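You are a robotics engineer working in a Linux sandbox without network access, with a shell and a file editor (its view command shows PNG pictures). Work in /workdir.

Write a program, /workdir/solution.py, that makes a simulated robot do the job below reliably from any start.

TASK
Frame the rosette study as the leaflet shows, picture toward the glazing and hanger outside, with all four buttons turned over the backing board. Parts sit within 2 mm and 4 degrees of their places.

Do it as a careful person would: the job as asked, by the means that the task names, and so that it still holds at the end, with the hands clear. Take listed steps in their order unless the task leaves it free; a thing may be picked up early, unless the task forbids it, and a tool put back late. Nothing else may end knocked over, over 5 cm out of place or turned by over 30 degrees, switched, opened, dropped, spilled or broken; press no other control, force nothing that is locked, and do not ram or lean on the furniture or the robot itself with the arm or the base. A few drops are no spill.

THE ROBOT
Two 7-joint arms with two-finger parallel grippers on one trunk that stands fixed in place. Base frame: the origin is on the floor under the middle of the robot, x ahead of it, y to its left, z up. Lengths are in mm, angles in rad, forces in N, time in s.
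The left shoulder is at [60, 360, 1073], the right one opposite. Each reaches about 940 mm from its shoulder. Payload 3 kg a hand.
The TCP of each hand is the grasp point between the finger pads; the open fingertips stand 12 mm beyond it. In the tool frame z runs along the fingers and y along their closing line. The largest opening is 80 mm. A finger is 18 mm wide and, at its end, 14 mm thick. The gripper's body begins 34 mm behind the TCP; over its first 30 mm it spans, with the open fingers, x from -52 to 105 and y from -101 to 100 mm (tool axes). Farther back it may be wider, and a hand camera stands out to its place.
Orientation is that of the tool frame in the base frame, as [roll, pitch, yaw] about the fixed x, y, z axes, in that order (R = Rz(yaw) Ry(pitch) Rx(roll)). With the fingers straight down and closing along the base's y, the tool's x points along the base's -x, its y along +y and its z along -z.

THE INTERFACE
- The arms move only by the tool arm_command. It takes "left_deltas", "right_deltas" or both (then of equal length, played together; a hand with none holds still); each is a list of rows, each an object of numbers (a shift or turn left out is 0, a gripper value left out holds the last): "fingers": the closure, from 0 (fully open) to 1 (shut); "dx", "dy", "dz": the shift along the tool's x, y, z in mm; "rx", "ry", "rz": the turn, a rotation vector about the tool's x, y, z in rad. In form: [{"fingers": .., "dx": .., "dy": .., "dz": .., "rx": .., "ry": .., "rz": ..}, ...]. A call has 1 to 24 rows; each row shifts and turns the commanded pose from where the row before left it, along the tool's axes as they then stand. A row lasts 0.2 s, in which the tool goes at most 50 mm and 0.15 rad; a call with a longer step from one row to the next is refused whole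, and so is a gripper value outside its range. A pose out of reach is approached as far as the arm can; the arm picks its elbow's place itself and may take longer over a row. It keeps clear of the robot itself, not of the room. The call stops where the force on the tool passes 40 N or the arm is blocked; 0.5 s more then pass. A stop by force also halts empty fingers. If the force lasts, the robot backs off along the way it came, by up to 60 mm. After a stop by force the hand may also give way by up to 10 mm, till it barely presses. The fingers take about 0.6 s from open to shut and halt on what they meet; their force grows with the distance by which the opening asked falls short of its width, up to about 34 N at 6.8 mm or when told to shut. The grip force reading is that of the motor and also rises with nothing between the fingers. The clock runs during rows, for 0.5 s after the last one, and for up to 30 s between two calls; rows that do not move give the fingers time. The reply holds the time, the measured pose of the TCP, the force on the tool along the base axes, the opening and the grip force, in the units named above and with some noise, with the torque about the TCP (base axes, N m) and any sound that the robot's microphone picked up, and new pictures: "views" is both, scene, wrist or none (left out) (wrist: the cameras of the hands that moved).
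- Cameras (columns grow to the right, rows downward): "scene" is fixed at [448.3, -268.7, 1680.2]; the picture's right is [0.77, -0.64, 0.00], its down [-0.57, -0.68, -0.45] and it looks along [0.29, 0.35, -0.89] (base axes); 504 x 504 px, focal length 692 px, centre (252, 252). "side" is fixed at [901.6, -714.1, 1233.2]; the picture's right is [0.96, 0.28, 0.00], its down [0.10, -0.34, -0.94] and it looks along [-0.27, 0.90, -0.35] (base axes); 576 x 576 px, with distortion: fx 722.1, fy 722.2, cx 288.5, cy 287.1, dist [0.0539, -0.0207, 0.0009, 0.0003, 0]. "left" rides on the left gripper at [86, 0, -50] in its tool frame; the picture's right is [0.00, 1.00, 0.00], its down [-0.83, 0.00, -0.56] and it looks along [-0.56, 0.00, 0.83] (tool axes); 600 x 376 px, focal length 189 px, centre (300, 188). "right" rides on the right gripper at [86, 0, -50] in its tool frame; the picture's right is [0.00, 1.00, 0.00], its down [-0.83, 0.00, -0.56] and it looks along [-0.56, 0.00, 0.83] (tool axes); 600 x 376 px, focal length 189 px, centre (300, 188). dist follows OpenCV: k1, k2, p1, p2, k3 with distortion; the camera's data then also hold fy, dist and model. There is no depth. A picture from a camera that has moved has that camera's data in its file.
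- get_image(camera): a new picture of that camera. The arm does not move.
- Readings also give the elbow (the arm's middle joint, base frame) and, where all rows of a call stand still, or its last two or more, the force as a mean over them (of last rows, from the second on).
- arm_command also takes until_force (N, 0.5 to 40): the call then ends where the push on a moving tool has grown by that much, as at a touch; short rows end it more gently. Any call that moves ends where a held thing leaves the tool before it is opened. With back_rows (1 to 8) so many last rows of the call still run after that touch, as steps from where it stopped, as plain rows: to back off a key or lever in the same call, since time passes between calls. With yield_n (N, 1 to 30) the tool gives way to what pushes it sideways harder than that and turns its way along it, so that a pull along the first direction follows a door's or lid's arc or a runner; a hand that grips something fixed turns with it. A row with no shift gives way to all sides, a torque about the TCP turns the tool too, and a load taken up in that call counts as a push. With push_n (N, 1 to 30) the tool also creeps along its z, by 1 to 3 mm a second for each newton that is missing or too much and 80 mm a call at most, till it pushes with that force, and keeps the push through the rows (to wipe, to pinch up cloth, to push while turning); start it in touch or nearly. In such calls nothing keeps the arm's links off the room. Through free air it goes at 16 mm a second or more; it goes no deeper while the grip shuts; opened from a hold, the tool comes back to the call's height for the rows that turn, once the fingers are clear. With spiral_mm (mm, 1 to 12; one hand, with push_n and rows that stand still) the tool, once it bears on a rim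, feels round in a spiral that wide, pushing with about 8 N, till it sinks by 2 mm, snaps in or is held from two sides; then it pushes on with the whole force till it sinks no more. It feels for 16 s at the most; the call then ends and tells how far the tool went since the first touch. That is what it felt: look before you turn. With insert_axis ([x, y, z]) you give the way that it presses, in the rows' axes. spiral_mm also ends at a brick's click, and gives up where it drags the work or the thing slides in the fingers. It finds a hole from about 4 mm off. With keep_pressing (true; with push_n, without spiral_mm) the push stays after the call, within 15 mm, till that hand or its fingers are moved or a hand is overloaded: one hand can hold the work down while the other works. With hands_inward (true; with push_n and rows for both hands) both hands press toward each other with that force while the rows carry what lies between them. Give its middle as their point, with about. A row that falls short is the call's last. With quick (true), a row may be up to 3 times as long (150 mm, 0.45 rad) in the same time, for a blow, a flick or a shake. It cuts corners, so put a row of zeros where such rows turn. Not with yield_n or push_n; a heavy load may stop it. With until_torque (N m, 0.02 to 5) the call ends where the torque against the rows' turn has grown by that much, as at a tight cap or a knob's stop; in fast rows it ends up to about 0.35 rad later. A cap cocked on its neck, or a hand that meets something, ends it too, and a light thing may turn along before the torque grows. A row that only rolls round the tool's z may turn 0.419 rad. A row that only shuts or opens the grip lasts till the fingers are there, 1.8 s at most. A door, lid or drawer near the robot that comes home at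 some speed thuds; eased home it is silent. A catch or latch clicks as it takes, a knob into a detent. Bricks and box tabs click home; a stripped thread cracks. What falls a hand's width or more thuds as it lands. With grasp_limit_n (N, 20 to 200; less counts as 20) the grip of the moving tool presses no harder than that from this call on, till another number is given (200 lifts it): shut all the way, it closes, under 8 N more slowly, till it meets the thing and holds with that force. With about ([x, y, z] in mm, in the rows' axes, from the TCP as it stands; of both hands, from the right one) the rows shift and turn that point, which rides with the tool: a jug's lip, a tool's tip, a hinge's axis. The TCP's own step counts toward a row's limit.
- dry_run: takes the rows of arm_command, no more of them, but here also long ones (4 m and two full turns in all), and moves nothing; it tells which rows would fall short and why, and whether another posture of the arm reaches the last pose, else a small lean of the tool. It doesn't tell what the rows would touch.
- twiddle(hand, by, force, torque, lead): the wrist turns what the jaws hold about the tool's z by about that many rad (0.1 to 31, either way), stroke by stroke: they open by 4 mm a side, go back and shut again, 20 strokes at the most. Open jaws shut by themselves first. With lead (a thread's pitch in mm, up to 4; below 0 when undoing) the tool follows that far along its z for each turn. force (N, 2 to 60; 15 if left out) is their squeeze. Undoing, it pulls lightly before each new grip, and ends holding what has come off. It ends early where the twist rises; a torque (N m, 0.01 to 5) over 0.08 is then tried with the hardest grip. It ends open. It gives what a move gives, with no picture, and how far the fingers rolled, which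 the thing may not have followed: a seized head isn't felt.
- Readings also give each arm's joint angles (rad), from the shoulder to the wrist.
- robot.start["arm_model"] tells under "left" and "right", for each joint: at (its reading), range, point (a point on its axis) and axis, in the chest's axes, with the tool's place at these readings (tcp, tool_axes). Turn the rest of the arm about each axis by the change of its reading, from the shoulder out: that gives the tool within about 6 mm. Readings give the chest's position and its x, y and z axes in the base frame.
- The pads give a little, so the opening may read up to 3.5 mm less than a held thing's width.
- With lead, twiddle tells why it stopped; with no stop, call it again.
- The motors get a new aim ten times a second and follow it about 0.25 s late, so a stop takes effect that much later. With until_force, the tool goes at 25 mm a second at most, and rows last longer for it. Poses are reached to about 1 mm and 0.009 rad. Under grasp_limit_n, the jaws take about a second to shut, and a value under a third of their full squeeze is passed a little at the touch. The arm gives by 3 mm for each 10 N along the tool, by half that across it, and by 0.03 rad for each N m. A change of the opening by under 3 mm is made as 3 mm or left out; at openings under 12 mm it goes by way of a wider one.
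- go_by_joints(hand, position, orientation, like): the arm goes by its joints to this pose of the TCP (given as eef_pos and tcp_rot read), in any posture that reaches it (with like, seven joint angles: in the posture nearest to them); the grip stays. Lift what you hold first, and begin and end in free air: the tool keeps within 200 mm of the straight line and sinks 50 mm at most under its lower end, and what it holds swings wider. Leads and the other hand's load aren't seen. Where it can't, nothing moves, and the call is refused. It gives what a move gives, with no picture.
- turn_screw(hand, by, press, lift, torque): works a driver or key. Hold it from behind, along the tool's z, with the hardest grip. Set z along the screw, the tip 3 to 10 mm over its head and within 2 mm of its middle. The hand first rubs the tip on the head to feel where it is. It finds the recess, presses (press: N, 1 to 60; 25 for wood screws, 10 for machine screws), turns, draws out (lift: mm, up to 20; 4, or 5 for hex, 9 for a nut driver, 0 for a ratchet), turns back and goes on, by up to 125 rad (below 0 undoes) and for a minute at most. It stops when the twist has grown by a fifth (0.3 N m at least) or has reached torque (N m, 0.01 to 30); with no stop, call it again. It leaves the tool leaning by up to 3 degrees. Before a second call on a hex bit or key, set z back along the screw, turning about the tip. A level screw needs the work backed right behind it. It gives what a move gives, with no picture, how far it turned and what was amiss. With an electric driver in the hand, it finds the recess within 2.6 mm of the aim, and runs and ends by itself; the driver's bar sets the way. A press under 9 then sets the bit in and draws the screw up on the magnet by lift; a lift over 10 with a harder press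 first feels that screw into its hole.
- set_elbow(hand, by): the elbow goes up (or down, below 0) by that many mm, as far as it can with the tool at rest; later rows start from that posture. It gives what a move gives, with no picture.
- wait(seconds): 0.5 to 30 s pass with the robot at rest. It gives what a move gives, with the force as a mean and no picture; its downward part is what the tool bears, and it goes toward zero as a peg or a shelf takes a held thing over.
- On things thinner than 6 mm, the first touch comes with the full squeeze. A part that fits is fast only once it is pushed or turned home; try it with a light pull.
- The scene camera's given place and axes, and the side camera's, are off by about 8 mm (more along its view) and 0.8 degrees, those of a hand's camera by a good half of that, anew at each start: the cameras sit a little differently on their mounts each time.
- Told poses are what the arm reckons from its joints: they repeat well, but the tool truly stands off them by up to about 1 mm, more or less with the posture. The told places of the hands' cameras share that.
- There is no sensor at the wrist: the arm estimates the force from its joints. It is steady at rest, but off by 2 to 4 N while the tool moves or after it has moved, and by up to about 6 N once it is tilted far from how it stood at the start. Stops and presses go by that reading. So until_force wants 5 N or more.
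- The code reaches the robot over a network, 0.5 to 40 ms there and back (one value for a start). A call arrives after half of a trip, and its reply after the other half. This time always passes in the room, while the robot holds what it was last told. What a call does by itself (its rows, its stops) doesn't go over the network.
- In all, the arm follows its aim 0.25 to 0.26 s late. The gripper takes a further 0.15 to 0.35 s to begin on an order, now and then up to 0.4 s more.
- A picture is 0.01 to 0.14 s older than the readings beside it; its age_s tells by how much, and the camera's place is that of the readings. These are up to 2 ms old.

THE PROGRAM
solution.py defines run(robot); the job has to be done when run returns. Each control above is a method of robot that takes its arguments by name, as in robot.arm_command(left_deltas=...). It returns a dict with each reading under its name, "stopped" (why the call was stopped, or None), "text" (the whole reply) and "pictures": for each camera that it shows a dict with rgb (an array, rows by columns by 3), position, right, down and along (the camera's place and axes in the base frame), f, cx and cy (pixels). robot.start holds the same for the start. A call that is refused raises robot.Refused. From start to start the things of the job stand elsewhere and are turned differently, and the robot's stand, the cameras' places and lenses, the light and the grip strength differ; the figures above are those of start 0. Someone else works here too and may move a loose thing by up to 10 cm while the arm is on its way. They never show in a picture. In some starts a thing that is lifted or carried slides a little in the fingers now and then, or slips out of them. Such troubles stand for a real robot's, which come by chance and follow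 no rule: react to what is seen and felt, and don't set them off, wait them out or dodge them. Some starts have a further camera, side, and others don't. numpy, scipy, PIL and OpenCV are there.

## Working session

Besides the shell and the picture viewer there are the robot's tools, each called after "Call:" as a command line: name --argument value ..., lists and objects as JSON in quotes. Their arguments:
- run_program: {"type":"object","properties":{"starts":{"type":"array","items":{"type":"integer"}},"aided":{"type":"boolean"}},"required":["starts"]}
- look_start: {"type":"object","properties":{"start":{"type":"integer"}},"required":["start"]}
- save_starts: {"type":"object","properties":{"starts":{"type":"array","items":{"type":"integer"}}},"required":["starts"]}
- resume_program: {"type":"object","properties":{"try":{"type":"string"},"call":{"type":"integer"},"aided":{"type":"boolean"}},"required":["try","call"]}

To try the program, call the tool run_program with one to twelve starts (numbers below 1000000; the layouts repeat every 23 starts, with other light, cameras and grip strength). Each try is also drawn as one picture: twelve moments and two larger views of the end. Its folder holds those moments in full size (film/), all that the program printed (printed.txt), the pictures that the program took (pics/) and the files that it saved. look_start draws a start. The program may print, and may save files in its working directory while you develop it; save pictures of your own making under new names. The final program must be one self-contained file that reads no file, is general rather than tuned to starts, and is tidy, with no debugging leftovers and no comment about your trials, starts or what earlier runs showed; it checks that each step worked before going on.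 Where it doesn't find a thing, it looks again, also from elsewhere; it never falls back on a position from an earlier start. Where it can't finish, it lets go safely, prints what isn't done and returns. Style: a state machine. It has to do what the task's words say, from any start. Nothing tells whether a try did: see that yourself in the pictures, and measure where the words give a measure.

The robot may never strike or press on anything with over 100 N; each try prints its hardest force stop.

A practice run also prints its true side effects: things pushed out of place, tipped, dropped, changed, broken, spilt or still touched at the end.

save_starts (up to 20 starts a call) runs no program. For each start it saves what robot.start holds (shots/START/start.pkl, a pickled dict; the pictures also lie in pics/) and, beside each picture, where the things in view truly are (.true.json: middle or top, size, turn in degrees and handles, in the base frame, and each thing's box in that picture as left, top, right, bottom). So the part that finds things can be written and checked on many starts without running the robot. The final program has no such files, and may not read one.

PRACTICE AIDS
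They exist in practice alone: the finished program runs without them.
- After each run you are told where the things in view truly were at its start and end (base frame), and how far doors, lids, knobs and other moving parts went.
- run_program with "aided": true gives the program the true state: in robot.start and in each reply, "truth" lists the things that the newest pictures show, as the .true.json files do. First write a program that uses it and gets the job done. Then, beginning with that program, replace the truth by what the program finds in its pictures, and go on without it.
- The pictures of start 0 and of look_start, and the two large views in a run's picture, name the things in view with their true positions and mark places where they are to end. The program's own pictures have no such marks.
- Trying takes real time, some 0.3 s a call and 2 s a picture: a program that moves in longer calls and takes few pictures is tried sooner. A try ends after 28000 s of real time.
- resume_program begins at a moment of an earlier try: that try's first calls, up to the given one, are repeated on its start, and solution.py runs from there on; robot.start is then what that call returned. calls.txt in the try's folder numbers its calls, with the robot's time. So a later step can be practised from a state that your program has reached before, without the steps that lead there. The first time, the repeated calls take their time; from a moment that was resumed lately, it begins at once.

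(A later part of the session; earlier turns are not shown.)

```bash
cd /workdir && cat src/c_vision.py
```

```text
# ------------------------------------------------------------------------------------------ vision

EDGE_FLOOR = 0.035
FOUND, GONE = 0.55, 0.4
DEPTH_STEPS = np.array([-16, -8, 0, 8, 16])


class View:
    """A picture, its camera's pose with the doubt in it, and the parts of the robot that stand in its way."""
    CHANNELS = np.array([[1 / 3, 1 / 3, 1 / 3], [1.2, -1.2, 0], [0, 0.9, -0.9]], np.float32)

    def __init__(self, camera, picture, mounting, blockers):
        self.camera, self.blockers = camera, blockers
        self.rgb = cv2.GaussianBlur(np.asarray(picture["rgb"], np.float32), (0, 0), 0.5)
        self.tones = self.rgb @ self.CHANNELS.T
        self.told = shift(*picture["position"])
        axes = np.column_stack([picture["right"], picture["down"], picture["along"]])
        self.told[:3, :3] = Rotation.from_matrix(axes).as_matrix()
        self.focal = picture["f"]
        self.centre = np.array([picture["cx"], picture["cy"]]) - 0.5
        self.mount(mounting)

    def mount(self, mounting):
        """The mounting tells how the camera truly sits; it is None where that isn't known."""
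        self.pose, self.doubt = (self.told, 1.0) if mounting is None else (self.told @ mounting, 0.02)

    def pixels(self, local):
        """The pixels of points given in the camera's axes."""
        return self.centre + self.focal * local[..., :2] / np.maximum(local[..., 2:], 1.0)

    def project(self, points):
        return self.pixels(apply(inverse(self.pose), points))

    def on_level(self, pixels, z):
        """Where the rays of pixels meet a level plane; far away for those that miss it."""
        rays = np.column_stack([(pixels - self.centre) / self.focal, np.ones(len(pixels))]) @ self.pose[:3, :3].T
        reach = (z - self.pose[2, 3]) / (rays[:, 2] + 1e-9)
        return spot(self.pose)[:2] + rays[:, :2] * np.where(reach > 0, reach, 1e6)[:, None]

    def shows(self, points, solid=NOTHING):
        pixels = self.project(points)
        inside = ((pixels > 4) & (pixels < np.array(self.rgb.shape[1::-1]) - [5, 14])).all(1)
        return inside & ~(self.blockers + solid).hides(spot(self.pose), points)

    def has_colour(self, points, colour):
        return self.is_colour(sample(self.rgb, self.project(points)), colour)

    def is_colour(self, rgb, colour):
        red, green, blue = np.moveaxis(rgb, -1, 0) + 4
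        level = np.median(self.tones[::6, ::6, 0])
        if colour == "clear":
            return red < 1.14 * green
        if colour == "blue":
            return blue > 1.12 * red
        if colour == "pale":
            return (red < 1.35 * blue) & (blue < 1.25 * red) & (green > 0.55 * level)
        if colour in ("brown", "wood"):
            return red > (1.25 if colour == "brown" else 1.6) * blue
        if colour == "brass":
            return green > 1.85 * blue
        return (green < 1.3 * level) & (green < 1.33 * blue) & (red > 1.05 * green)

    def profiles(self, pixels, along, offsets):
        """The steps of tone across edges, relative to the brightness there: (edge, offset, channel)."""
        across = along[:, ::-1] * [1, -1]
        reach = np.arange(offsets[0] - 0.5, offsets[-1] + 0.6, 0.5)
        where = (pixels[:, None, None] + reach[:, None, None] * across[:, None, None]
                 + np.arange(-2, 3)[:, None] * along[:, None, None])
        tones = sample(self.tones, where).mean(2)
        return (tones[:, 2:] - tones[:, :-2]) / (tones[..., :1].mean(1, keepdims=True) + 15), across

    def edge_pixels(self):
        """All edge pixels and their directions."""
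        tones = cv2.GaussianBlur(self.tones, (0, 0), 0.7)
        level = cv2.blur(tones[..., 0], (7, 7))[..., None] + 15
        gx, gy = (cv2.Sobel(tones, cv2.CV_32F, *order) / 8 / level for order in ((1, 0), (0, 1)))
        xx, yy, xy = (cv2.blur((a * b).sum(2), (3, 3)) for a, b in ((gx, gx), (gy, gy), (gx, gy)))
        angle = 0.5 * np.arctan2(2 * xy, xx - yy)
        strength = 1000 * np.sqrt((gx ** 2 + gy ** 2).sum(2))
        ridges = cv2.Canny((strength * np.cos(angle)).astype(np.int16), (strength * np.sin(angle)).astype(np.int16),
                           20, 40, L2gradient=True)
        rows, columns = np.nonzero(ridges)
        angle = angle[rows, columns]
        return np.column_stack([columns, rows]).astype(float), np.column_stack([-np.sin(angle), np.cos(angle)])


def sample(image, pixels):
    count = pixels.size // 2
    block = np.resize(np.clip(pixels, -10, 5000).astype(np.float32), (count // 256 + 1, 256, 2))
    values = cv2.remap(image, block, None, cv2.INTER_CUBIC, borderMode=cv2.BORDER_REPLICATE)
    return values.reshape(-1, 3)[:count].reshape(pixels.shape[:-1] + (3,))


class Trace:
    """Points along those edges of one model that one view shows."""

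    def __init__(self, view, pose, lines, shaded, hidden_by, spacing=5.0):
        counts = np.maximum(length(lines[:, 1] - lines[:, 0]) // spacing, 2).astype(int) - 1
        line = np.repeat(np.arange(len(lines)), counts)
        share = ((np.cumsum(counts)[line] - np.arange(len(line))) / (counts[line] + 1))[:, None]
        points = lines[line, 0] * (1 - share) + lines[line, 1] * share
        shown = view.shows(apply(pose, points), hidden_by)
        self.view, self.points, self.line = view, points[shown], line[shown]
        self.directions = unit(lines[:, 1] - lines[:, 0])[self.line]
        self.shaded = shaded[self.line]

    def steps(self, local, offsets):
        """The points' pixels for a pose in the camera's axes, the steps of tone there, and the normals."""
        pixels = self.view.pixels(apply(local, self.points))
        along = unit(self.view.pixels(apply(local, self.points + self.directions)) - pixels)
        return (pixels, *self.view.profiles(pixels, along, offsets))

    def match(self, local, reach):
        """Find the likeliest edge within reach pixels of each point."""
        offsets = np.arange(-reach - 0.5, reach + 0.6, 0.5)
        pixels, steps, self.across = self.steps(local, offsets)
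        strength = np.where(self.shaded[:, None] & (steps[..., 0] > 0), 0, length(steps))
        before, peak, after = strength[:, :-2], strength[:, 1:-1], strength[:, 2:]
        merit = np.sqrt(np.minimum(peak, 0.25)) * np.exp(-(offsets[1:-1] / reach) ** 2)
        merit *= (peak >= before) & (peak > after) & (peak > EDGE_FLOOR)
        best = np.arange(len(pixels)), merit.argmax(1)
        bend = np.minimum(before[best] - 2 * peak[best] + after[best], -1e-6)
        self.miss = offsets[1:-1][best[1]] + np.clip(0.25 * (before[best] - after[best]) / bend, -0.3, 0.3)
        self.found = pixels + self.miss[:, None] * self.across
        pixels_per_mm = self.view.focal / apply(local, self.points)[:, 2]
        self.weight = np.minimum(peak[best] / 0.1, 1) * (merit[best] > 0) * 2 / (1 + pixels_per_mm ** 2)

    def misses(self, local):
        return ((self.view.pixels(apply(local, self.points)) - self.found) * self.across).sum(1)

    def hits(self, local, tolerance):
        """From 0 to 1 for each point, how near it lies to an edge."""
        self.match(local, np.ceil(tolerance))
        return (self.weight > 0) * np.maximum(0, 1 - (self.miss / tolerance) ** 2)


def fit(traces, local_poses, spread, reaches):
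    """The parameters, zero give or take spread, for which local_poses lays each trace on its picture's edges."""
    spread = np.asarray(spread, float)
    scaled = np.zeros(len(spread))

    def misses(values):
        return np.concatenate([trace.misses(pose) for trace, pose in zip(traces, local_poses(values * spread))])

    for reach in reaches:
        for trace, pose in zip(traces, local_poses(scaled * spread)):
            trace.match(pose, reach)
        miss = misses(scaled)
        slopes = np.column_stack([(misses(scaled + step) - miss) / 0.01 for step in 0.01 * np.eye(len(spread))])
        change = np.zeros(len(spread))
        for _ in range(5):
            weight = np.concatenate([trace.weight for trace in traces])
            weight = weight / (1 + ((miss + slopes @ change) / (0.25 * reach)) ** 2)
            change = -np.linalg.solve((slopes.T * weight) @ slopes + np.eye(len(spread)),
                                      (slopes.T * weight) @ miss + scaled)
        scaled += change
    return scaled * spread


def trace_thing(thing, view, pose, others):
    lines, shaded = thing.edges(apply(inverse(pose), spot(view.pose)))
    return Trace(view, pose, lines, shaded, thing.solid().at(pose) + others)


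def trace_sheet(sheet, view, pose, others):
    lines = sheet.edges(apply(inverse(pose), spot(view.pose)))
    return Trace(view, pose, lines, np.zeros(len(lines), bool), others, spacing=3)


def agreement(thing, view, pose, others, tolerance=1.8, unseen=0.0):
    """From 0 to 1, how well the picture's edges and colours bear out the thing; unseen counts for hidden parts."""
    trace = trace_thing(thing, view, pose, others)
    hits = trace.hits(inverse(view.pose) @ pose, tolerance)
    lengthwise = abs(trace.directions[:, 0]) > 0.7
    edges = [(hits[part].sum() + 4 * unseen) / (part.sum() + 4) for part in (lengthwise, ~lengthwise)]
    hidden_by = thing.solid().at(pose) + others
    shares = []
    for colour, points in thing.patches():
        points = apply(pose, points)
        right = view.has_colour(points[view.shows(points, hidden_by)], colour)
        shares.append((right.sum() + 1 + unseen) / (len(right) + 2))
    return np.sqrt(np.prod(edges)) * min(1.0, 0.15 + np.mean(shares))


def refine(thing, view, pose, others, stages=((8, 5), (3, 2, 1.5))):
    """Fit a thing that stands near the pose; gives the agreement and the pose in which it appears."""
    spread = (20, 20, *view.doubt * np.array([4, 0.3, 0.3]), 10)
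    for reaches in stages:
        local, trace = inverse(view.pose) @ pose, trace_thing(thing, view, pose, others)
        pose = pose @ nudge(fit([trace], lambda p: [local @ nudge(p)], spread, reaches))
    return agreement(thing, view, pose, others), pose


def polish(thing, view, pose, others):
    """Fit again from all around the pose, in case one edge has been taken for its neighbour."""
    return best_of(refine(thing, view, pose @ shift(*step), others, [(3, 2, 1.5, 1.5)])
                   for step in grid((0, -3, 3), (0, -3, 3), [0]))


def best_of(results):
    return max(results, key=lambda result: result[0])


def poses_by_edges(thing, view, around, radius, cell):
    """Poses at which many of the thing's landmarks lie on edges that run the same way."""
    pixels, along = view.edge_pixels()
    lines = thing.landmarks()
    levels = {}
    for z in set(lines[:, 0, 2]):
        places = view.on_level(pixels, thing.height + z)
        levels[z] = places - around[:2], unit(view.on_level(pixels + 0.2 * along, thing.height + z) - places)
    inner = int(radius / cell)
    outer = inner + int(abs(lines[..., :2]).max() / cell) + 2
    peaks = []
    for yaw in range(0, thing.symmetry, 3):
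        axes = turn(z=yaw)[:2, :2]
        marks, votes = {}, 0
        for start, end in lines:
            axis, z = int(abs(end[1] - start[1]) > 1), start[2]
            if (axis, z) not in marks:
                places, ways = levels[z]
                cells = np.rint(places[abs(ways @ axes[:, 1 - axis]) < 0.2] @ axes / cell)
                cells = cells[(abs(cells) <= outer).all(1)].astype(int) + outer
                mark = np.zeros((2 * outer + 1,) * 2, np.float32)
                mark[cells[:, 1], cells[:, 0]] = 1
                marks[axis, z] = sum(cv2.dilate(mark, np.ones(size)) for size in ((3, 3), (3, 1) if axis else (1, 3)))
            span = int(length(end - start) / cell) | 1
            sums = cv2.boxFilter(marks[axis, z], -1, (1, span) if axis else (span, 1), normalize=False)
            x, y = np.rint((start + end)[:2] / 2 / cell).astype(int) + outer
            votes = votes + sums[y - inner:y + inner + 1, x - inner:x + inner + 1]
        for _ in range(4):
            _, top, _, (x, y) = cv2.minMaxLoc(votes)
            peaks.append((top, yaw, around[:2] + axes @ [x - inner, y - inner] * cell))
            cv2.circle(votes, (x, y), 5, 0, -1)
    return distinct_poses(thing, peaks)


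def poses_by_colour(thing, view, around, radius, cell):
    """Poses at which many of the thing's patches have their colours."""
    inner = int(radius / cell)
    outer = inner + int(max(length(points[:, :2]).max() for _, points in thing.patches()) / cell) + 1
    steps = np.arange(-outer, outer + 1) * cell
    marks, peaks = {}, []
    for colour, points in thing.patches():
        for z in set(points[:, 2].round()):
            level = grid(around[0] + steps, around[1] + steps, [thing.height + z])
            marks[colour, z] = (view.shows(level) * (view.has_colour(level, colour) - 0.7)).reshape(len(steps), -1)
    for yaw in range(0, thing.symmetry, 4):
        votes = 0
        for colour, points in thing.patches():
            cells = np.rint(apply(turn(z=yaw), points)[:, :2] / cell).astype(int) + outer
            for (x, y), z in zip(cells, points[:, 2].round()):
                votes = votes + marks[colour, z][x - inner:x + inner + 1, y - inner:y + inner + 1]
        _, top, _, (y, x) = cv2.minMaxLoc(votes)
        peaks.append((top, yaw, around[:2] + np.array([x - inner, y - inner]) * cell))
    return distinct_poses(thing, peaks)[:4]


def distinct_poses(thing, peaks, count=24):
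    """The best of (votes, yaw, place), without near twins."""
    kept = []
    for _, yaw, place in sorted(peaks, key=lambda peak: -peak[0]):
        if len(kept) < count and all(length(place - p) > 18 or 8 < abs(yaw - y) < thing.symmetry - 8 for y, p in kept):
            kept.append((yaw, place))
    return [shift(*place, thing.height) @ turn(z=yaw) for yaw, place in kept]


def search(thing, view, around, radius, others):
    """Look for a thing anywhere within the radius; gives the agreement and the pose."""
    poses = [shift(*nearer * unit(spot(view.pose) - spot(pose))) @ pose
             for pose in thing.likely_poses(view, around, radius) for nearer in set(np.rint(view.doubt * DEPTH_STEPS))]
    poses.sort(key=lambda pose: -agreement(thing, view, pose, others, tolerance=4))
    return best_of(refine(thing, view, pose, others) for pose in poses[:6])


def fit_standing(sheet, view, guesses, others, play):
    """Fit a sheet that stands as high as in one of the guesses, with that play along its foot."""
    def fitted(pose):
        foot = shift(*apply(pose, [0, -SHEET_Y, 0])) @ turn(z=heading(pose[:, 0]))
        local, rest = inverse(view.pose) @ foot, inverse(foot) @ pose
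        trace, spread = trace_sheet(sheet, view, pose, others), (play, 2, 0.2, 3, 0.1, 1.5)
        change = nudge(fit([trace], lambda p: [local @ nudge(p) @ rest], spread, (6, 4, 3, 2, 1.5)))
        hits = trace.hits(local @ change @ rest, 1.2)
        return hits.sum() / (len(hits) + 10), foot @ change @ rest

    _, rough = best_of(map(fitted, guesses))
    return best_of(fitted(rough @ shift(side * 1.25 * play)) for side in (0, -1, 1))


def find_sheet(sheet, view, centred, shifted, others, margin):
    """Find a standing sheet near a centred guess, unless a shifted one does better by the margin.

    Gives how well its edges show, its pose, and whether it is shifted.
    """
    proper, astray = fit_standing(sheet, view, centred, others, 0.4), fit_standing(sheet, view, shifted, others, 2.0)
    return (*astray, True) if astray[0] > proper[0] + margin else (*proper, False)


class SheetRating:
    """Rates many poses of a sheet at once by how near its outline runs to edges and how plain its margin is."""
    WAYS = 12
    OUTLINE = np.vstack([np.linspace(*side, 7, endpoint=False) for side in rectangle(SHEET_X, SHEET_Y, 0)])

    def __init__(self, sheet, view):
        pixels, along = view.edge_pixels()
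        ways, distances = self.way_of(along), []
        for way in range(self.WAYS):
            blank = np.ones(view.rgb.shape[:2], np.uint8)
            blank[tuple(pixels[abs(wrap(ways - way, self.WAYS)) <= 1].astype(int).T[::-1])] = 0
            distances.append(cv2.distanceTransform(blank, cv2.DIST_L2, 3))
        self.view, self.distances = view, np.array(distances)
        self.plain = view.is_colour(view.rgb, sheet.colour) * np.minimum(0.3 + self.distances.min(0) / 6, 1)

    def way_of(self, along):
        return np.rint(np.arctan2(along[..., 1], along[..., 0]) / np.pi * self.WAYS).astype(int) % self.WAYS

    def __call__(self, poses, tolerance):
        local = inverse(self.view.pose) @ poses
        points = np.vstack([self.OUTLINE, self.OUTLINE * [0.89, 0.84, 1]])
        outline, margin = np.split(self.view.pixels(points @ local[:, :3, :3].mT + local[:, None, :3, 3]), 2, 1)
        along = np.roll(outline, -1, 1) - outline
        pixels = np.rint([outline + along / 2, margin]).astype(int)
        kept = np.clip(pixels, 0, np.subtract(self.plain.shape[::-1], 1))
        (x, u), (y, v), (seen, margin_seen) = kept[..., 0], kept[..., 1], (kept == pixels).all(-1)
        near = seen / (1 + (self.distances[self.way_of(along), y, x] / tolerance) ** 2)
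        return (near.mean(1) + 0.1) * ((margin_seen * self.plain[v, u]).mean(1) + 0.1)


def tumbled(sixes):
    """Poses from rows of a shift and a rotation vector."""
    poses = np.tile(np.eye(4), (len(sixes), 1, 1))
    poses[:, :3, 3], poses[:, :3, :3] = sixes[:, :3], Rotation.from_rotvec(sixes[:, 3:], degrees=True).as_matrix()
    return poses


def fallen_poses(sheet, views, last):
    """Likely poses of a sheet that has fallen from its last one: the best of a random search, bred for a while."""
    ratings, random = [SheetRating(sheet, view) for view in views], np.random.default_rng(0)

    def rated(poses, tolerance):
        return np.prod([rating(poses, tolerance) for rating in ratings], 0)

    def scatter(count, *halves):
        return tumbled(random.triangular(-1, 0, 1, (count, 6)) * halves)

    poses = (shift(*spot(last)) @ turn(z=heading(last[:, 0])) @ scatter(30000, 150, 170, 0, 0, 25, 80)
             @ scatter(30000, 0, 0, 0, 130, 0, 0))
    poses[:, 2, 3] = TABLE_Z + random.uniform(0, RACK_BLOCK_TOP, 30000) + abs(poses[:, 2, :2]) @ [SHEET_X, SHEET_Y]
    scores = rated(poses, 8)
    for count, stride in ((400, 24), (300, 18), (200, 14), (150, 10), (100, 8), (80, 6), (60, 5), (50, 3)):
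        steps = scatter(80, *[stride] * 3, *[stride * 0.7] * 3)
        steps[0] = np.eye(4)
        brood = poses[np.argsort(-scores)[:count], None] @ steps
        scores = rated(brood.reshape(-1, 4, 4), 1.5 + stride / 5).reshape(count, -1)
        poses, scores = brood[range(count), scores.argmax(1)], scores.max(1)
    return poses[np.argsort(-scores)[:20]]


def fit_sheet(sheet, views, pose, others):
    """Fit a sheet freely to several views from above; gives how well it shows, and its pose.

    Its colour counts the less the more upright it stands.
    """
    for reaches in ((5, 3), (2, 1.5)):
        traces = [trace_sheet(sheet, view, pose, others) for view in views]
        locals_ = [inverse(view.pose) @ pose for view in views]
        pose = pose @ nudge(fit(traces, lambda p: [local @ nudge(p) for local in locals_], [4] * 6, reaches))
    hits = np.concatenate([trace.hits(inverse(trace.view.pose) @ pose, 1.8) for trace in traces])
    lengthwise = np.concatenate([abs(trace.directions[:, 0]) > 0.7 for trace in traces])
    edges = np.sqrt(np.prod([hits[part].sum() / (part.sum() + 15) for part in (lengthwise, ~lengthwise)]))
    spots = apply(pose, sheet.margin_spots())
    right = np.concatenate([view.has_colour(spots[view.shows(spots, others)], sheet.colour) for view in views])
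    return edges * min(1, 0.8 - 0.6 * abs(pose[2, 2]) + right.sum() / (len(right) + 1)), pose


def camera_mounting(frame, views, poses, others):
    """How a hand's camera truly sits, and the frame's pose, from views that each gave a pose for the frame."""
    spread = np.array([5, 5, 8, 0.6, 0.6, 0.6, 10, 10, 3])
    corners = frame.solid().corners()[:32]

    def place(p):
        return frame.levelled(poses[0]) @ shift(*p[6:8]) @ turn(z=p[8])

    def local_poses(p):
        return [inverse(view.told @ nudge(p)) @ place(p) for view in views]

    def misses(p):
        pixels = [view.pixels(apply(local, corners)) - view.project(apply(pose, corners))
                  for view, local, pose in zip(views, local_poses(p), poses)]
        return np.concatenate([np.ravel(pixels), p / spread])

    rough = least_squares(misses, np.zeros(9), loss="soft_l1").x
    for view in views:
        view.mount(nudge(rough))
    traces = [trace_thing(frame, view, place(rough), others) for view in views]
    fine = rough + fit(traces, lambda p: local_poses(rough + p), spread, (3, 2, 1.5, 1.5))
    for view in views:
        view.mount(nudge(fine))
    return nudge(fine), place(fine)
```

```bash
cd /workdir && cat src/g_job.py
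```

```text
# ----------------------------------------------------------------------------------- state machine

MOST_TROUBLES, MOST_STEPS = 12, 160
SHEET_FOUND, SLIGHT_MARGIN, CLEAR_MARGIN = 0.4, 0.03, 0.1
EARLY_TOUCH, MOST_PROUD = 4.5, 2.3
REPLAN_DISTANCE = 12.0


class State(Enum):
    SURVEY = auto()
    CHOOSE = auto()
    CALIBRATE = auto()
    PICK = auto()
    CARRY = auto()
    STAND = auto()
    LOWER = auto()
    PRESS = auto()
    BUTTON = auto()
    DRAG = auto()
    INSPECT = auto()
    RECOVER = auto()
    SEEK = auto()
    TIP_UP = auto()
    SLIDE = auto()
    FINISH = auto()


class Job:
    """Each state has a method of its name, which does that step and gives the next state."""

    def __init__(self, robot):
        self.robot = robot
        self.arms = [Arm(robot, "right"), Arm(robot, "left")]
        self.scene = Scene()
        self.frame, self.rack, self.fallen = self.scene.frame, self.scene.rack, self.scene.fallen
        self.planner = Planner(self.scene, self.arms)
        self.plan = None
        self.homes = {}

    def run(self):
        state = State.SURVEY
        for _ in range(MOST_STEPS):
            if state is State.FINISH or sum(self.planner.failures.values()) > MOST_TROUBLES:
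                break
            try:
                state = getattr(self, state.name.lower())()
            except (Trouble, self.robot.Refused, np.linalg.LinAlgError) as trouble:
                print(f"{state.name.lower()}: {trouble}")
                self.planner.failures[repr(self.plan)] += 1
                state = State.RECOVER
        self.finish()

    # Looking and moving

    def view(self, camera):
        picture = self.robot.get_image(camera=camera)["pictures"][camera]
        mounting = next((arm.mounting for arm in self.arms if arm.side == camera), None)
        return View(camera, picture, mounting, sum((arm.blockers(camera) for arm in self.arms), NOTHING))

    def all_views(self):
        return [self.view(camera) for camera in ("scene", "left", "right")]

    def has_changed(self, thing, view):
        """Measure the thing; tells whether it or another has moved so far that the plan has to be made anew."""
        changed = self.scene.locate(thing, view) > REPLAN_DISTANCE
        for other in self.scene.things:
            if other is not thing and self.scene.is_gone(other, view):
                before = other.pose
                self.scene.survey(other, self.all_views(), spot(before), SEARCH_RADIUS)
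                changed |= apart(before, other.pose) > 2 * REPLAN_DISTANCE
        return changed

    def go(self, arm, goal):
        """Move a hand through free air, with the other one out of its way."""
        obstacles = self.scene.solid() + TABLE
        for other in self.arms:
            if other is not arm and apart(other.aim, other.parking) > 20:
                other.travel(other.parking, obstacles)
        if apart(arm.aim, goal) > 0.5:
            arm.travel(goal, obstacles)

    def overlook(self, arm, place, twist, aside=0):
        """Look at a place from above, with the wrist turned that far from its middle."""
        across, yaw = unit(np.cross([0, 0, 1], arm.shoulder - place)), arm.easy_yaw(place) + twist
        for lean, height in itertools.product((0, 12, 25, 38), (125, 170, 220)):
            pose = shift(*place) @ turn(*across * lean) @ turn(z=yaw) @ shift(0, aside, height) @ DOWN
            if arm.strain(pose) < 0.8 and (HAND + fingers(FULL_OPENING)).at(pose).gap(self.scene.solid()) > 35:
                self.go(arm, pose)
                return self.view(arm.side)
        raise Trouble(f"the {arm.side} hand finds no place to look from")

    # States

    def survey(self):
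        """Find the frame, the rack and the leaflet, if need be from several places."""
        for attempt in range(4):
            if attempt:
                for arm in self.arms:
                    arm.rise()
                arm = self.arms[attempt % 2]
                self.go(arm, arm.parking if attempt == 1 else shift(500, 100 * arm.outward, 1130) @ DOWN)
            views = self.all_views()
            middle = views[0].on_level(views[0].centre[None], TABLE_Z)[0]
            if all([self.scene.survey(thing, views, middle, 450) for thing in self.scene.things]):
                for view in views:
                    self.scene.table.add(view, self.scene.solid())
                return State.CHOOSE
        print("The frame, the rack and the leaflet couldn't all be found.")
        return State.FINISH

    def choose(self):
        """Plan the next step: a sheet, a button, room for either, or putting back what was moved."""
        planner, frame = self.planner, self.frame
        if self.fallen.pose is not None:
            plan = planner.rescue_plan()
        elif len(frame.sheets) < len(SHEETS):
            plan = planner.first_plan(planner.sheet_plans, len(SHEETS) - len(frame.sheets), (self.rack, frame))
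        elif frame.open_buttons():
            plan = planner.first_plan(planner.button_plans, len(frame.open_buttons()), (frame,))
        elif not (plan := next(planner.homing_plans(self.homes), None)):
            return State.INSPECT
        if not plan:
            raise Trouble("the next step is out of reach")
        self.plan, planner.working = plan, plan.arm
        if plan.arm.mounting is None:
            return State.CALIBRATE
        if isinstance(plan, SheetPlan):
            return State.CARRY if planner.held else State.PICK
        return {ButtonPlan: State.BUTTON, DragPlan: State.DRAG,
                RaisePlan: State.TIP_UP, SlidePlan: State.SLIDE}[type(plan)]

    def calibrate(self):
        """Learn how the hand's camera sits by looking at the frame from four sides."""
        arm, scene, frame = self.plan.arm, self.scene, self.frame
        arm.set_opening(FULL_OPENING)
        sightings, others = [], scene.solid(frame)
        for twist, aside in ((110, 40), (40, -40), (-35, 40), (-110, -40)):
            view = self.overlook(arm, spot(frame.pose), twist * arm.outward, aside)
            score, pose = scene.sighting(frame, view)
            if score > FOUND:
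                sightings.append((score, view, pose))
                frame.pose = frame.levelled(pose)
        if len(sightings) < 3:
            raise Trouble(f"the {frame.name} isn't in sight")
        _, views, poses = zip(*sightings)
        mounting, pose = camera_mounting(frame, views, poses, others)
        if any(agreement(frame, view, pose, others) < score - 0.15 for score, view, _ in sightings):
            raise Trouble("the views of the frame don't agree")
        arm.mounting, frame.pose = mounting, pose
        for thing in (self.rack, scene.leaflet):
            scene.survey(thing, views, spot(thing.pose), SEARCH_RADIUS)
        for view in views:
            scene.table.add(view, scene.solid())
        return State.CHOOSE

    def pick(self):
        """Take the sheet by its top edge and lift it out of the rack."""
        arm, sheet, grip, rack = self.plan.arm, self.plan.sheet, self.plan.grip, self.rack
        place = rack.sheets[sheet]
        self.go(arm, rack.pose @ place @ shift(0, 50, 45) @ grip)
        arm.set_opening(PICK_OPENING)
        view = self.view(arm.side)
        if self.has_changed(rack, view):
            return State.CHOOSE
        del rack.sheets[sheet]
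        centred, shifted = (rack.guesses(sheet, place[0, 3] + np.arange(-play, play + 1, 3)) for play in (0, 15))
        share, pose, _ = find_sheet(sheet, view, centred, shifted, rack.body().at(rack.pose), CLEAR_MARGIN)
        if share < SHEET_FOUND:
            raise Trouble(f"the {sheet.name} doesn't show in its slot")
        arm.follow([pose @ shift(y=30) @ grip, pose @ grip])
        arm.trim()
        self.lift(self.plan)
        return State.CARRY

    def lift(self, plan):
        """Grip the sheet that is between the fingers and draw it up along itself."""
        arm = plan.arm
        arm.grasp(plan.sheet.thickness, plan.sheet.name)
        self.planner.held, self.fallen.pose, arm.load = plan, None, plan.sheet.solid().at(inverse(plan.hold()))
        arm.follow([arm.aim @ inverse(plan.grip) @ shift(y=55) @ plan.grip])

    def carry(self):
        plan = self.plan
        self.go(plan.arm, plan.standing(self.frame) @ shift(y=50) @ plan.hold())
        return State.CHOOSE if self.has_changed(self.frame, self.view(plan.arm.side)) else State.STAND

    def stand(self):
        """Stand the sheet in the rebate and let it lean on one finger; grip it anew while its foot is astray."""
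        plan, arm, frame = self.plan, self.plan.arm, self.frame
        aside, height = plan.aside, frame.depth() + 14
        for _ in range(6):
            standing = plan.standing(frame)
            arm.follow([standing @ shift(aside, height) @ plan.grip], GENTLE)
            arm.trim()
            short = arm.touch(standing @ shift(aside, -1) @ plan.grip)
            arm.set_opening(12)
            arm.follow([standing @ plan.grip], GENTLE)
            arm.set_opening(45, FULL_OPENING)
            corners = self.stray_foot(SLIGHT_MARGIN if short > EARLY_TOUCH else CLEAR_MARGIN)
            if corners is None:
                self.planner.held, arm.load = None, NOTHING
                return State.LOWER
            standing = plan.askew(frame, corners)
            arm.follow([standing @ plan.grip], GENTLE)
            arm.set_opening(45, 15)
            arm.grasp(plan.sheet.thickness, plan.sheet.name)
            along = corners[:, 0].mean()
            aside, height = -along - np.clip(along, -2, 2), 3 - min(0.0, *corners[:, 2])
            arm.follow([standing @ shift(y=height) @ plan.grip], GENTLE)
        raise Trouble(f"the {plan.sheet.name} won't stand in the rebate")

    def stray_foot(self, margin):
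        """The corners of the leaning sheet's foot, in the wall's axes, if one is on the rim or off the ledge."""
        plan, frame, sheet = self.plan, self.frame, self.plan.sheet
        view = self.view(plan.arm.side)
        self.scene.locate(frame, view, sheet.solid().grown(3).at(plan.standing(frame, OPEN_LEAN)))
        share, pose, rides = find_sheet(sheet, view, *plan.leanings(frame), frame.placed().grown(-1), margin)
        if share < SHEET_FOUND:
            raise Trouble(f"the {sheet.name} doesn't lean on the finger")
        corners = apply(inverse(plan.wall(frame)) @ pose, grid((-SHEET_X, SHEET_X), [-SHEET_Y], [sheet.thickness / 2]))
        off_ledge = not frame.sheets and corners[:, 1].min() < 1 - LEDGE
        return corners if rides or off_ledge else None

    def lower(self):
        """Let the sheet down like a lid, and draw the finger out from under its edge."""
        arm, wall = self.plan.arm, self.plan.wall(self.frame)
        arm.follow(self.plan.lowering(self.frame, 12), GENTLE)
        arm.follow([shift(*-10 * wall[:3, 1]) @ arm.aim], CREEP / 2)
        arm.follow([shift(z=30) @ arm.aim])
        return State.PRESS

    def press(self):
        """See that the sheet is in the frame, and feel that both of its ends lie flat."""
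        plan, arm, frame = self.plan, self.plan.arm, self.frame
        self.go(arm, shift(z=90) @ plan.pressings(frame)[0])
        arm.set_opening(PRESS_OPENING)
        view = self.view(arm.side)
        with frame.supposed_with(plan.sheet):
            self.scene.locate(frame, view)
            if not frame.shows_top_sheet(view):
                raise Trouble(f"the {plan.sheet.name} doesn't show in the frame")
        for pressing in plan.pressings(frame):
            over = shift(z=frame.depth() + 5) @ pressing
            arm.follow([over])
            proud = arm.feel(pressing, DOWN[:3, 2], MOST_PROUD)
            arm.follow([over])
            if proud > MOST_PROUD:
                raise Trouble(f"the {plan.sheet.name} doesn't lie flat")
        frame.sheets.append(plan.sheet)
        frame.way_round = plan.way_round()
        arm.follow([shift(z=40) @ arm.aim])
        return State.CHOOSE

    def take_hold(self, arm, thing, handle):
        """Look at the thing from over its handle and grip that; tells whether the plan still stood."""
        self.go(arm, thing.pose @ handle @ shift(z=-90))
        arm.set_opening(thing.handle_width + HANDLE_PLAY)
        if self.has_changed(thing, self.view(arm.side)):
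            return False
        arm.follow([thing.pose @ handle @ shift(z=-30), thing.pose @ handle])
        arm.trim()
        arm.grasp(thing.handle_width, f"{thing.name}'s handle")
        return True

    def let_go(self, arm, thing):
        """Let go of a handle and look at the thing again; gives the pose at which it was held, in its axes."""
        held = arm.pose
        arm.set_opening(thing.handle_width + HANDLE_PLAY)
        arm.aim = arm.pose
        arm.follow([held @ shift(z=-90)])
        self.scene.locate(thing, self.view(arm.side))
        held = inverse(thing.pose) @ held
        if thing is self.frame:
            index = np.argmin([length(spot(button) - spot(held)) for button in BUTTONS])
            thing.turned[index] = 45 + wrap(heading((inverse(BUTTONS[index]) @ held)[:, 0]) - 45, 180)

    def button(self):
        """Twist a button by its fin, pressing down so that the frame doesn't turn with it."""
        plan, arm, frame = self.plan, self.plan.arm, self.frame
        if self.take_hold(arm, frame, frame.pinch(plan.index, plan.side, frame.turned[plan.index])):
            sweep = plan.sweep(frame, 13)
            arm.follow([shift(z=-4) @ pose for pose in sweep] + sweep[-1:], GENTLE)
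            frame.turned[plan.index] = BUTTON_TURN
            self.let_go(arm, frame)
        return State.CHOOSE

    def drag(self):
        """Slide the rack or the frame over the table."""
        plan, thing = self.plan, self.plan.thing
        if self.take_hold(plan.arm, thing, plan.handle):
            self.homes.setdefault(thing, thing.pose)
            plan.arm.follow([plan.goal @ plan.handle], GENTLE)
            thing.pose = plan.goal
            self.let_go(plan.arm, thing)
        return State.CHOOSE

    def inspect(self):
        """See that the backing board is in the frame, with each button over it."""
        frame = self.frame
        view = self.overlook(self.plan.arm, spot(frame.pose), 0)
        self.scene.locate(frame, view)
        if not frame.shows_top_sheet(view):
            raise Trouble(f"the {BACKING.name} doesn't show in the frame")
        return State.CHOOSE if frame.read_buttons(view) else State.FINISH

    def recover(self):
        """Let go of a handle, lift the hands clear, and go on to look for a missing sheet or at everything."""
        plan, held, fallen = self.plan, self.planner.held, self.fallen
        if held and not held.arm.holds(held.sheet.thickness):
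            plan, self.planner.held, held.arm.load = held, None, NOTHING
        missing = len(self.frame.sheets) + len(self.rack.sheets) + bool(self.planner.held) < len(SHEETS)
        if missing and fallen.pose is None:
            fallen.sheet = plan.sheet
            fallen.pose = fallen.levelled(plan.arm.pose @ inverse(plan.grip) @ turn(z=plan.upturned))
        for arm in self.arms:
            arm.withdraw()
        return State.SEEK if missing else State.SURVEY

    def seek(self):
        """Look for the missing sheet from more and more places; it may have dropped into its slot or the frame."""
        arm, scene, fallen, sheet = self.plan.arm, self.scene, self.fallen, self.fallen.sheet
        views = []
        for twist, height in ((70, 60), (-70, 60), (0, 120), (110, 180)):
            self.overlook(arm, spot(fallen.levelled(fallen.pose)) + [0, 0, height], twist * arm.outward)
            arm.set_opening(FULL_OPENING)
            views.append(self.view(arm.side))
            if len(views) < 3:
                continue
            share, pose = best_of(scene.fallen_fits(views, self.planner.places_of(sheet).values()))
            if share > FOUND:
                break
        else:
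            raise Trouble(f"the {sheet.name} isn't to be found")
        squarest = max(views, key=lambda view: abs(spot(inverse(pose) @ view.pose)[2]))
        fallen.pose = sheet.oriented(squarest, pose, fallen.pose)
        for thing in (self.frame, self.rack):
            if length(spot(thing.pose) - spot(pose)) < 180:
                with suppress(Trouble):
                    scene.locate(thing, max(views, key=lambda view: view.shows(thing.placed().corners()).sum()))
        return self.sort_out(arm, sheet)

    def sort_out(self, arm, sheet):
        """The state to go on with, now that the missing sheet has been found."""
        fallen, frame = self.fallen, self.frame
        for twin in fallen.twins():
            if self.rack.take_back(sheet, twin):
                fallen.pose = None
            for way_round, lying in self.planner.places_of(sheet).items():
                if apart(twin, lying, lever=50) < 16 and twin[2, 3] < lying[2, 3] + frame.depth() / 3:
                    fallen.pose = None
                    self.plan = min((SheetPlan(arm, sheet, grip, way_round) for grip in sheet_grips()),
                                    key=lambda plan: effort(arm, plan.pressings(frame), 0, frame, self.scene))
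                    return State.PRESS
        return State.CHOOSE

    def tip_up(self):
        """Raise the fallen sheet on one finger, and grip it."""
        plan, arm = self.plan, self.plan.arm
        beside, *raising = plan.raising(self.scene, 14)
        self.go(arm, beside @ shift(z=-50))
        arm.set_opening(FULL_OPENING)
        arm.follow([beside @ shift(z=-28)])
        early = max(0.0, arm.feel(beside, beside[:3, 2], leeway=3))
        arm.follow([pose @ shift(z=-up) for pose, up in zip(raising, np.linspace(early, 0, len(raising)))], GENTLE)
        arm.set_opening(45, 15)
        self.lift(plan.then)
        return State.CHOOSE

    def slide(self):
        """Slide the fallen sheet over the rebate under light pressure, so that it drops in."""
        arm, (on, over) = self.plan.arm, self.plan.stroke()
        self.planner.failures[repr(self.plan)] += 1
        self.go(arm, shift(z=50) @ on)
        arm.set_opening(PRESS_OPENING)
        arm.follow([shift(z=8) @ on])
        arm.feel(shift(z=-6) @ on, DOWN[:3, 2], leeway=10)
        arm.wipe(shift(z=arm.aim[2, 3] - on[2, 3]) @ over)
        arm.follow([shift(z=40) @ arm.aim])
        return State.SEEK

    def finish(self):
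        """Put down what is held, take the hands away, and tell what isn't done."""
        if held := self.planner.held:
            with suppress(Trouble, self.robot.Refused):
                self.go(held.arm, self.rack.pose @ held.sheet.racked() @ shift(y=40) @ held.grip)
            held.arm.touch(shift(z=TABLE_Z - held.arm.aim[2, 3]) @ held.arm.aim)
            held.arm.load = NOTHING
        for arm in self.arms:
            arm.withdraw()
        for sheet in SHEETS[len(self.frame.sheets):]:
            print(f"Not done: the {sheet.name} isn't in the frame.")
        if self.frame.open_buttons():
            print(f"Not done: {len(self.frame.open_buttons())} of the buttons aren't turned.")
        for thing, home in self.homes.items():
            if is_astray(thing, home):
                print(f"Not done: the {thing.name} isn't back in its place.")


def run(robot):
    Job(robot).run()
```

```bash
cd /workdir && cat src/f_plans.py
```

```text
# ------------------------------------------------------------------------------------------- plans

GRIP_ASIDE, GRIP_DEPTH = 42.0, 8.0
STAND_LEAN, OPEN_LEAN, FOOT_GAP = 20.0, 42.5, 1.2
SPLAY = OPEN_LEAN - STAND_LEAN
BITES = ((30, 20), (25, 12), (20, 7), (10, 3), (3, -0.5))
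LEAST_GAP, MOST_ASTRAY = 6.0, 28.0


def sheet_grips():
    """Poses of the tool on a sheet's top edge, clear of the buttons, with the camera toward the sheet's middle."""
    return [shift(side * GRIP_ASIDE, SHEET_Y - GRIP_DEPTH) @ turn(x=90) @ turn(z=90 - 90 * side) @ turn(y=tilt)
            for tilt in (0, -15, 15, -30) for side in (1, -1)]


def tip_reach(direction):
    """How far the fingertips stand out from the TCP in a direction given in the tool's axes."""
    return FINGERTIP * abs(direction[2]) + 8 * abs(direction[0])


def tipped(sheet, pose, lean):
    """The pose of a sheet that is tipped about its foot to that lean."""
    foot = shift(0, -SHEET_Y, sheet.thickness / 2)
    return pose @ foot @ turn(x=lean - lean_of(pose)) @ inverse(foot)


def propping(sheet, pose, grip, splay, overlap):
    """The open hand's pose when the sheet's top edge leans on a finger, at that angle and that far over its tip."""
    edge = pose @ shift(0, SHEET_Y, sheet.thickness / 2) @ turn(x=-splay)
    return edge @ shift(0, tip_reach(grip[1]) - overlap - grip[1, 3], -FULL_OPENING / 2) @ grip


def is_astray(thing, home):
    return apart(thing.pose, home, lever=60) > MOST_ASTRAY


def effort(arm, poses, opening, target, scene):
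    """How awkward it is to work on the target in these poses; infinite where it can't be done."""
    strain = max(arm.strain(pose) for pose in poses)
    if strain >= 1:
        return np.inf
    others, own, body = scene.solid(target), target.placed() + TABLE, HAND + fingers(opening)
    gap = min(body.at(pose).gap(others, 30) for pose in poses)
    if min(gap - 3, *(HAND.at(pose).gap(own, 30) for pose in poses)) < LEAST_GAP:
        return np.inf
    return strain ** 2 + (1 - gap / 30) ** 2 * 2


@dataclass
class SheetPlan:
    """The arm takes the sheet with the grip, and hinges it on the frame's long side at 0 or 180 degrees.

    A sheet that had fallen may be upturned by 180 degrees, and be held aside from the grip till it stands.
    """
    arm: Arm
    sheet: Sheet
    grip: np.ndarray
    hinge: int
    upturned: int = 0
    aside: float = 0.0

    def hold(self):
        return shift(x=self.aside) @ self.grip

    def way_round(self):
        return (self.hinge + self.upturned) % 360

    def cost(self, scene):
        if STUDY in scene.frame.sheets and self.way_round() != scene.frame.way_round:
            return np.inf
        cost = abs(self.grip[1, 0])
        if self.sheet in scene.rack.sheets:
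            pick = scene.rack.pose @ scene.rack.sheets[self.sheet] @ self.grip
            cost += effort(self.arm, [pick], PICK_OPENING, scene.rack, scene)
        if cost < np.inf:
            frame = scene.frame
            poses = [self.standing(frame) @ self.grip, *self.lowering(frame, 3), *self.pressings(frame)]
            cost += effort(self.arm, poses, FULL_OPENING, frame, scene)
        return cost

    def wall(self, frame):
        """Axes at the foot of the rebate's wall; the sheet is to lie toward -y."""
        below = sum(sheet.thickness for sheet in SHEETS[:SHEETS.index(self.sheet)])
        return frame.pose @ turn(z=self.hinge) @ shift(0, REBATE_Y, below - REBATE_DEPTH)

    def standing(self, frame, lean=STAND_LEAN, gap=FOOT_GAP):
        """The sheet's pose when it stands at the wall."""
        thickness = self.sheet.thickness
        foot = shift(y=-gap - thickness * np.cos(np.radians(lean)))
        return self.wall(frame) @ foot @ turn(x=90 + lean) @ shift(0, SHEET_Y, -thickness / 2)

    def askew(self, frame, corners):
        """Its standing pose, but as far from the wall and as askew as these corners of its foot."""
        wall = self.wall(frame)
        foot = shift(y=corners[:, 1].mean()) @ turn(z=heading(corners[1] - corners[0]))
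        return wall @ foot @ inverse(wall) @ self.standing(frame, gap=-self.sheet.thickness)

    def leanings(self, frame):
        """Poses in which the sheet may lean on the open finger: those in the rebate, and those with an end on the rim.

        While the frame is empty, the other end may then have sunk through its window.
        """
        wall = self.wall(frame)
        seated, riding = [np.eye(4), shift(y=-6)] + [shift(y=-3) @ turn(z=yaw) for yaw in (-2, 0, 2)], []
        for side, x, sunk in itertools.product((-1, 1), range(3, 24, 3), (0, FRAME_HEIGHT - REBATE_DEPTH)):
            if not sunk or (x > LEDGE and not frame.sheets):
                roll = np.degrees((frame.depth() + 1.2 * sunk - 0.4) / (2 * SHEET_X))
                riding.append(shift(side * (x - SHEET_X), -2, -sunk) @ turn(y=-side * roll) @ shift(side * SHEET_X))
        return [[wall @ foot @ inverse(wall) @ self.standing(frame, OPEN_LEAN + more, gap=0.5)
                 for foot in feet for more in (-3, 0, 3)] for feet in (seated, riding)]

    def lying(self, frame):
        return self.standing(frame, 90, REBATE_Y - SHEET_Y)

    def lowering(self, frame, count):
        """The open hand's poses as one finger lets the sheet's top edge down, till its tip is just over the rim."""
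        depth = frame.pose[2, 3] - self.wall(frame)[2, 3]
        flat = np.degrees(np.arccos((depth + 11.4) / (2 * SHEET_Y)))
        return [propping(self.sheet, self.standing(frame, lean, gap), self.grip, lean - tilt, overlap)
                for lean, tilt, gap, overlap in np.linspace((45, STAND_LEAN, 0.5, 11), (flat, 10, -0.5, 7), count)]

    def pressings(self, frame):
        """The hand's poses when both fingertips touch the lying sheet, at one end and at the other."""
        wall, height = self.wall(frame), self.sheet.thickness + tip_reach(self.grip[1])
        hand = turn(x=90) @ shift(*-spot(self.grip)) @ self.grip
        return [wall @ shift(side * self.grip[0, 3], -REBATE_Y, height) @ hand for side in (1, -1)]


@dataclass
class RaisePlan:
    """One finger tips the fallen sheet up to that lean, where it can be gripped for the plan that follows.

    The bite is the finger's tilt and its overlap with the sheet's edge at the start.
    """
    arm: Arm
    then: SheetPlan
    bite: tuple
    lean: float

    def cost(self, scene):
        start, *rest = self.raising(scene, 4)
        strain = max(map(self.arm.strain, (start @ shift(z=-50), *rest)))
        around, body = scene.solid(scene.fallen) + TABLE, HAND.grown(LEAST_GAP) + fingers(FULL_OPENING)
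        if strain >= 1 or any(body.at(shift(z=3) @ pose).gap(around, 2) < 1.5 for pose in (start, *rest)):
            return np.inf
        if min(body.at(start).gap(scene.fallen.placed(), 1), JAW_SWEEP.at(rest[-1]).gap(around, 1)) < 0:
            return np.inf
        with scene.fallen.supposed_at(None):
            later = min(self.then.cost(scene), 4)
        lid = self.lid(scene.fallen.pose)
        behind = apply(lid, grid((-SHEET_X, 0, SHEET_X), [-SHEET_Y - 10], [0]))
        return (strain ** 2 + later + BITES.index(self.bite) ** 2 / 8 + abs(self.then.hold()[0, 3]) / 60
                + lean_of(lid) / 90 + 3 * np.mean(~scene.table.bare(behind)))

    def flip(self, pose):
        return turn(y=0 if pose[2, 2] < 0 else 180)

    def lid(self, pose):
        """The sheet's pose with y toward the edge to be raised and z downward."""
        return pose @ turn(z=self.then.upturned) @ self.flip(pose)

    def lids(self, scene, count):
        """The sheet's poses on its way up, while its foot sinks onto what is under it."""
        lid = self.lid(scene.fallen.pose)
        foot = apply(lid, [0, -SHEET_Y, 0])
        rest = min(scene.fallen.beds, key=lambda ends: length(ends.mean(0) - foot))
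        along = unit(rest[1] - rest[0])
        swing = np.degrees(np.cross(lid[:3, 0], along * np.sign(along @ lid[:3, 0])))
        leans = np.linspace(lean_of(lid), min(self.lean, lean_of(lid) - 8), count)
        return [tipped(self.then.sheet, shift(*foot + share * (rest.mean(0) - foot)) @ turn(*share * swing)
                       @ shift(*-foot) @ lid, lean)
                for share, lean in zip(np.linspace(0, 2, count).clip(max=1), leans)]

    def raising(self, scene, count):
        """The open hand's poses, from just beside the sheet's edge till the sheet leans on the finger."""
        lids, (tilt, overlap) = self.lids(scene, count), self.bite
        grip = self.flip(scene.fallen.pose) @ self.then.hold()
        stages = np.linspace((max(SPLAY, lean_of(lids[0]) - tilt), overlap), (SPLAY, 16), count)
        poses = [propping(self.then.sheet, lid, grip, *stage) for lid, stage in zip(lids, stages)]
        return [poses[0] @ shift(y=4 * np.sign(poses[0][:, 1] @ lids[0][:, 1]))] + poses


@dataclass
class SlidePlan:
    """Both fingertips press on a sheet that has fallen onto the frame, and slide it over the rebate."""
    arm: Arm
    yaw: int = field(repr=False)
    start: np.ndarray = field(repr=False)
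    goal: np.ndarray = field(repr=False)

    def cost(self, scene):
        way = apart(self.start, self.goal)
        if way > 60 or scene.fallen.placed().corners()[:, 2].min() < self.goal[2, 3] - 5:
            return np.inf
        with scene.fallen.supposed_at(None):
            return 1.2 + way / 30 + effort(self.arm, self.stroke(), PRESS_OPENING, scene.frame, scene)

    def stroke(self):
        """The hand's poses on the sheet, as it lies and once it is over its place."""
        on = self.start @ turn(z=self.yaw) @ shift(z=-FINGERTIP - 1)
        over = shift(*spot(self.goal)[:2]) @ turn(z=heading(self.goal[:, 0]) - heading(self.start[:, 0]))
        return on, over @ shift(*-spot(self.start)[:2]) @ on


@dataclass
class ButtonPlan:
    arm: Arm
    index: int
    side: int

    def cost(self, scene):
        return effort(self.arm, self.sweep(scene.frame, 5), HANDLE_PLAY, scene.frame, scene)

    def sweep(self, frame, count):
        angles = np.linspace(frame.turned[self.index], BUTTON_TURN + 0.7, count)
        return [frame.pose @ frame.pinch(self.index, self.side, angle) for angle in angles]


@dataclass
class DragPlan:
    """The arm holds the thing by the handle and slides it to the goal."""
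    arm: Arm
    thing: Thing
    handle: np.ndarray
    goal: np.ndarray = field(repr=False)

    def cost(self, scene):
        opening = self.thing.handle_width + HANDLE_PLAY
        way = unit(apply(inverse(self.thing.pose), spot(self.goal)))
        cost = abs(np.cross(way, spot(self.handle))[2]) / 100
        for pose in (self.thing.pose, self.goal):
            with self.thing.supposed_at(pose):
                cost += effort(self.arm, [pose @ self.handle], opening, self.thing, scene)
        return cost


class Planner:
    """Finds the easiest way to do the next step."""

    def __init__(self, scene, arms):
        self.scene, self.arms = scene, arms
        self.working = self.held = None
        self.failures = Counter()

    def cost(self, plan):
        return plan.cost(self.scene) + 0.4 * (plan.arm is not self.working) + 0.3 * self.failures[repr(plan)] ** 2

    def best(self, plans):
        cost, plan = min(((self.cost(plan), plan) for plan in plans), key=lambda pair: pair[0], default=(np.inf, None))
        return plan if cost < np.inf else None

    def sheet_plan(self, sheet, way_round):
        if self.held and self.held.sheet is sheet:
            return self.best([replace(self.held, hinge=(way_round + self.held.upturned) % 360)])
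        return self.best(SheetPlan(arm, sheet, grip, way_round) for arm in self.arms for grip in sheet_grips())

    def sheet_plans(self):
        """Plans for as many of the next sheets as can be done, all the same way round."""
        def rank(plans):
            return -len(plans), sum(self.cost(plan) + 0.2 * (plan.way_round() != frame.way_round) for plan in plans)

        frame = self.scene.frame
        choices = ((self.sheet_plan(sheet, way) for sheet in SHEETS[len(frame.sheets):]) for way in (0, 180))
        return min((list(itertools.takewhile(bool, plans)) for plans in choices), key=rank)

    def places_of(self, sheet):
        """The poses in which the sheet may lie in the frame, by the way round."""
        frame = self.scene.frame
        ways = [frame.way_round] if STUDY in frame.sheets else [0, 180]
        return {way: SheetPlan(self.working, sheet, np.eye(4), way).lying(frame) for way in ways}

    def rescue_plan(self):
        """A way to get the fallen sheet back into the fingers, or into the frame from where it is."""
        fallen, sheet = self.scene.fallen, self.scene.fallen.sheet
        long_edges = apply(fallen.pose, rectangle(SHEET_X, SHEET_Y, 0)[1::2])
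        fallen.beds = [self.scene.resting_line(*edge) for edge in long_edges]
        choices = itertools.product(self.arms, sheet_grips(), (0, 180), (0, 180), (-1, -0.5, 0, 0.4))
        thens = [SheetPlan(arm, sheet, grip, hinge, upturned, share * grip[0, 3])
                 for arm, grip, hinge, upturned, share in choices]
        raises = [RaisePlan(then.arm, then, bite, lean) for then in thens for bite in BITES for lean in (OPEN_LEAN, 55)]
        slides = [SlidePlan(arm, yaw, start, goal) for arm in self.arms for yaw in range(0, 360, 90)
                  for start in fallen.twins() for goal in self.places_of(sheet).values()]
        return self.best(raises + slides)

    def button_plans(self):
        """Plans for those of the open buttons that can be reached."""
        plans = (self.best(ButtonPlan(arm, index, side) for arm in self.arms for side in (0, 180))
                 for index in self.scene.frame.open_buttons())
        return sorted(filter(None, plans), key=self.cost)

    def drag_plan(self, thing, goal):
        others = self.scene.solid(thing)
        least = min(thing.placed().gap(others, 15), 15) - 3
        if any(thing.solid().at(pose).gap(others, 15) < least for pose in straight(thing.pose, goal, 25)):
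            return None
        return self.best(DragPlan(arm, thing, handle, goal)
                         for arm in self.arms if arm.load is NOTHING for handle in thing.handles())

    def homing_plans(self, homes):
        """Slides that take things back to where they stood, or nearly."""
        for thing, home in homes.items():
            if is_astray(thing, home):
                goals = [home, *straight(home, thing.pose, MOST_ASTRAY / 3)[:2]]
                yield from filter(None, (self.drag_plan(thing, goal) for goal in goals))

    def free_places(self, thing):
        """Poses on the bare table to which the thing could be slid, the nearest first, each with its distance."""
        footprint = grid(*(np.linspace(-half, half, 9) for half in thing.half_size), [0])
        middle = (abs(footprint[:, :2]) < 0.6 * np.array(thing.half_size)).all(1)
        for distance, direction in itertools.product(range(20, 161, 20), range(0, 360, 15)):
            pose = shift(*turn(z=direction)[:3, 0] * distance) @ thing.pose
            bare = self.scene.table.bare(apply(pose, footprint))
            if bare[middle].all():
                yield distance + 200 * np.mean(~bare), pose

    def first_plan(self, plans_of, wanted, things):
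        """The first of plans_of or, with none, a slide of one of the things that frees most of those wanted."""
        if plans := plans_of():
            return plans[0]
        places = [(far, thing, pose) for thing in things for far, pose in self.free_places(thing)]
        chosen, lowest = None, np.inf
        for far, thing, pose in sorted(places, key=lambda place: place[0]):
            if far > lowest:
                break
            with thing.supposed_at(pose):
                plans = plans_of()
                total = far + 300 * (wanted - len(plans)) + 60 * max(map(self.cost, plans), default=np.inf)
            if total < lowest and (drag := self.drag_plan(thing, pose)):
                chosen, lowest = drag, total
        return chosen
```

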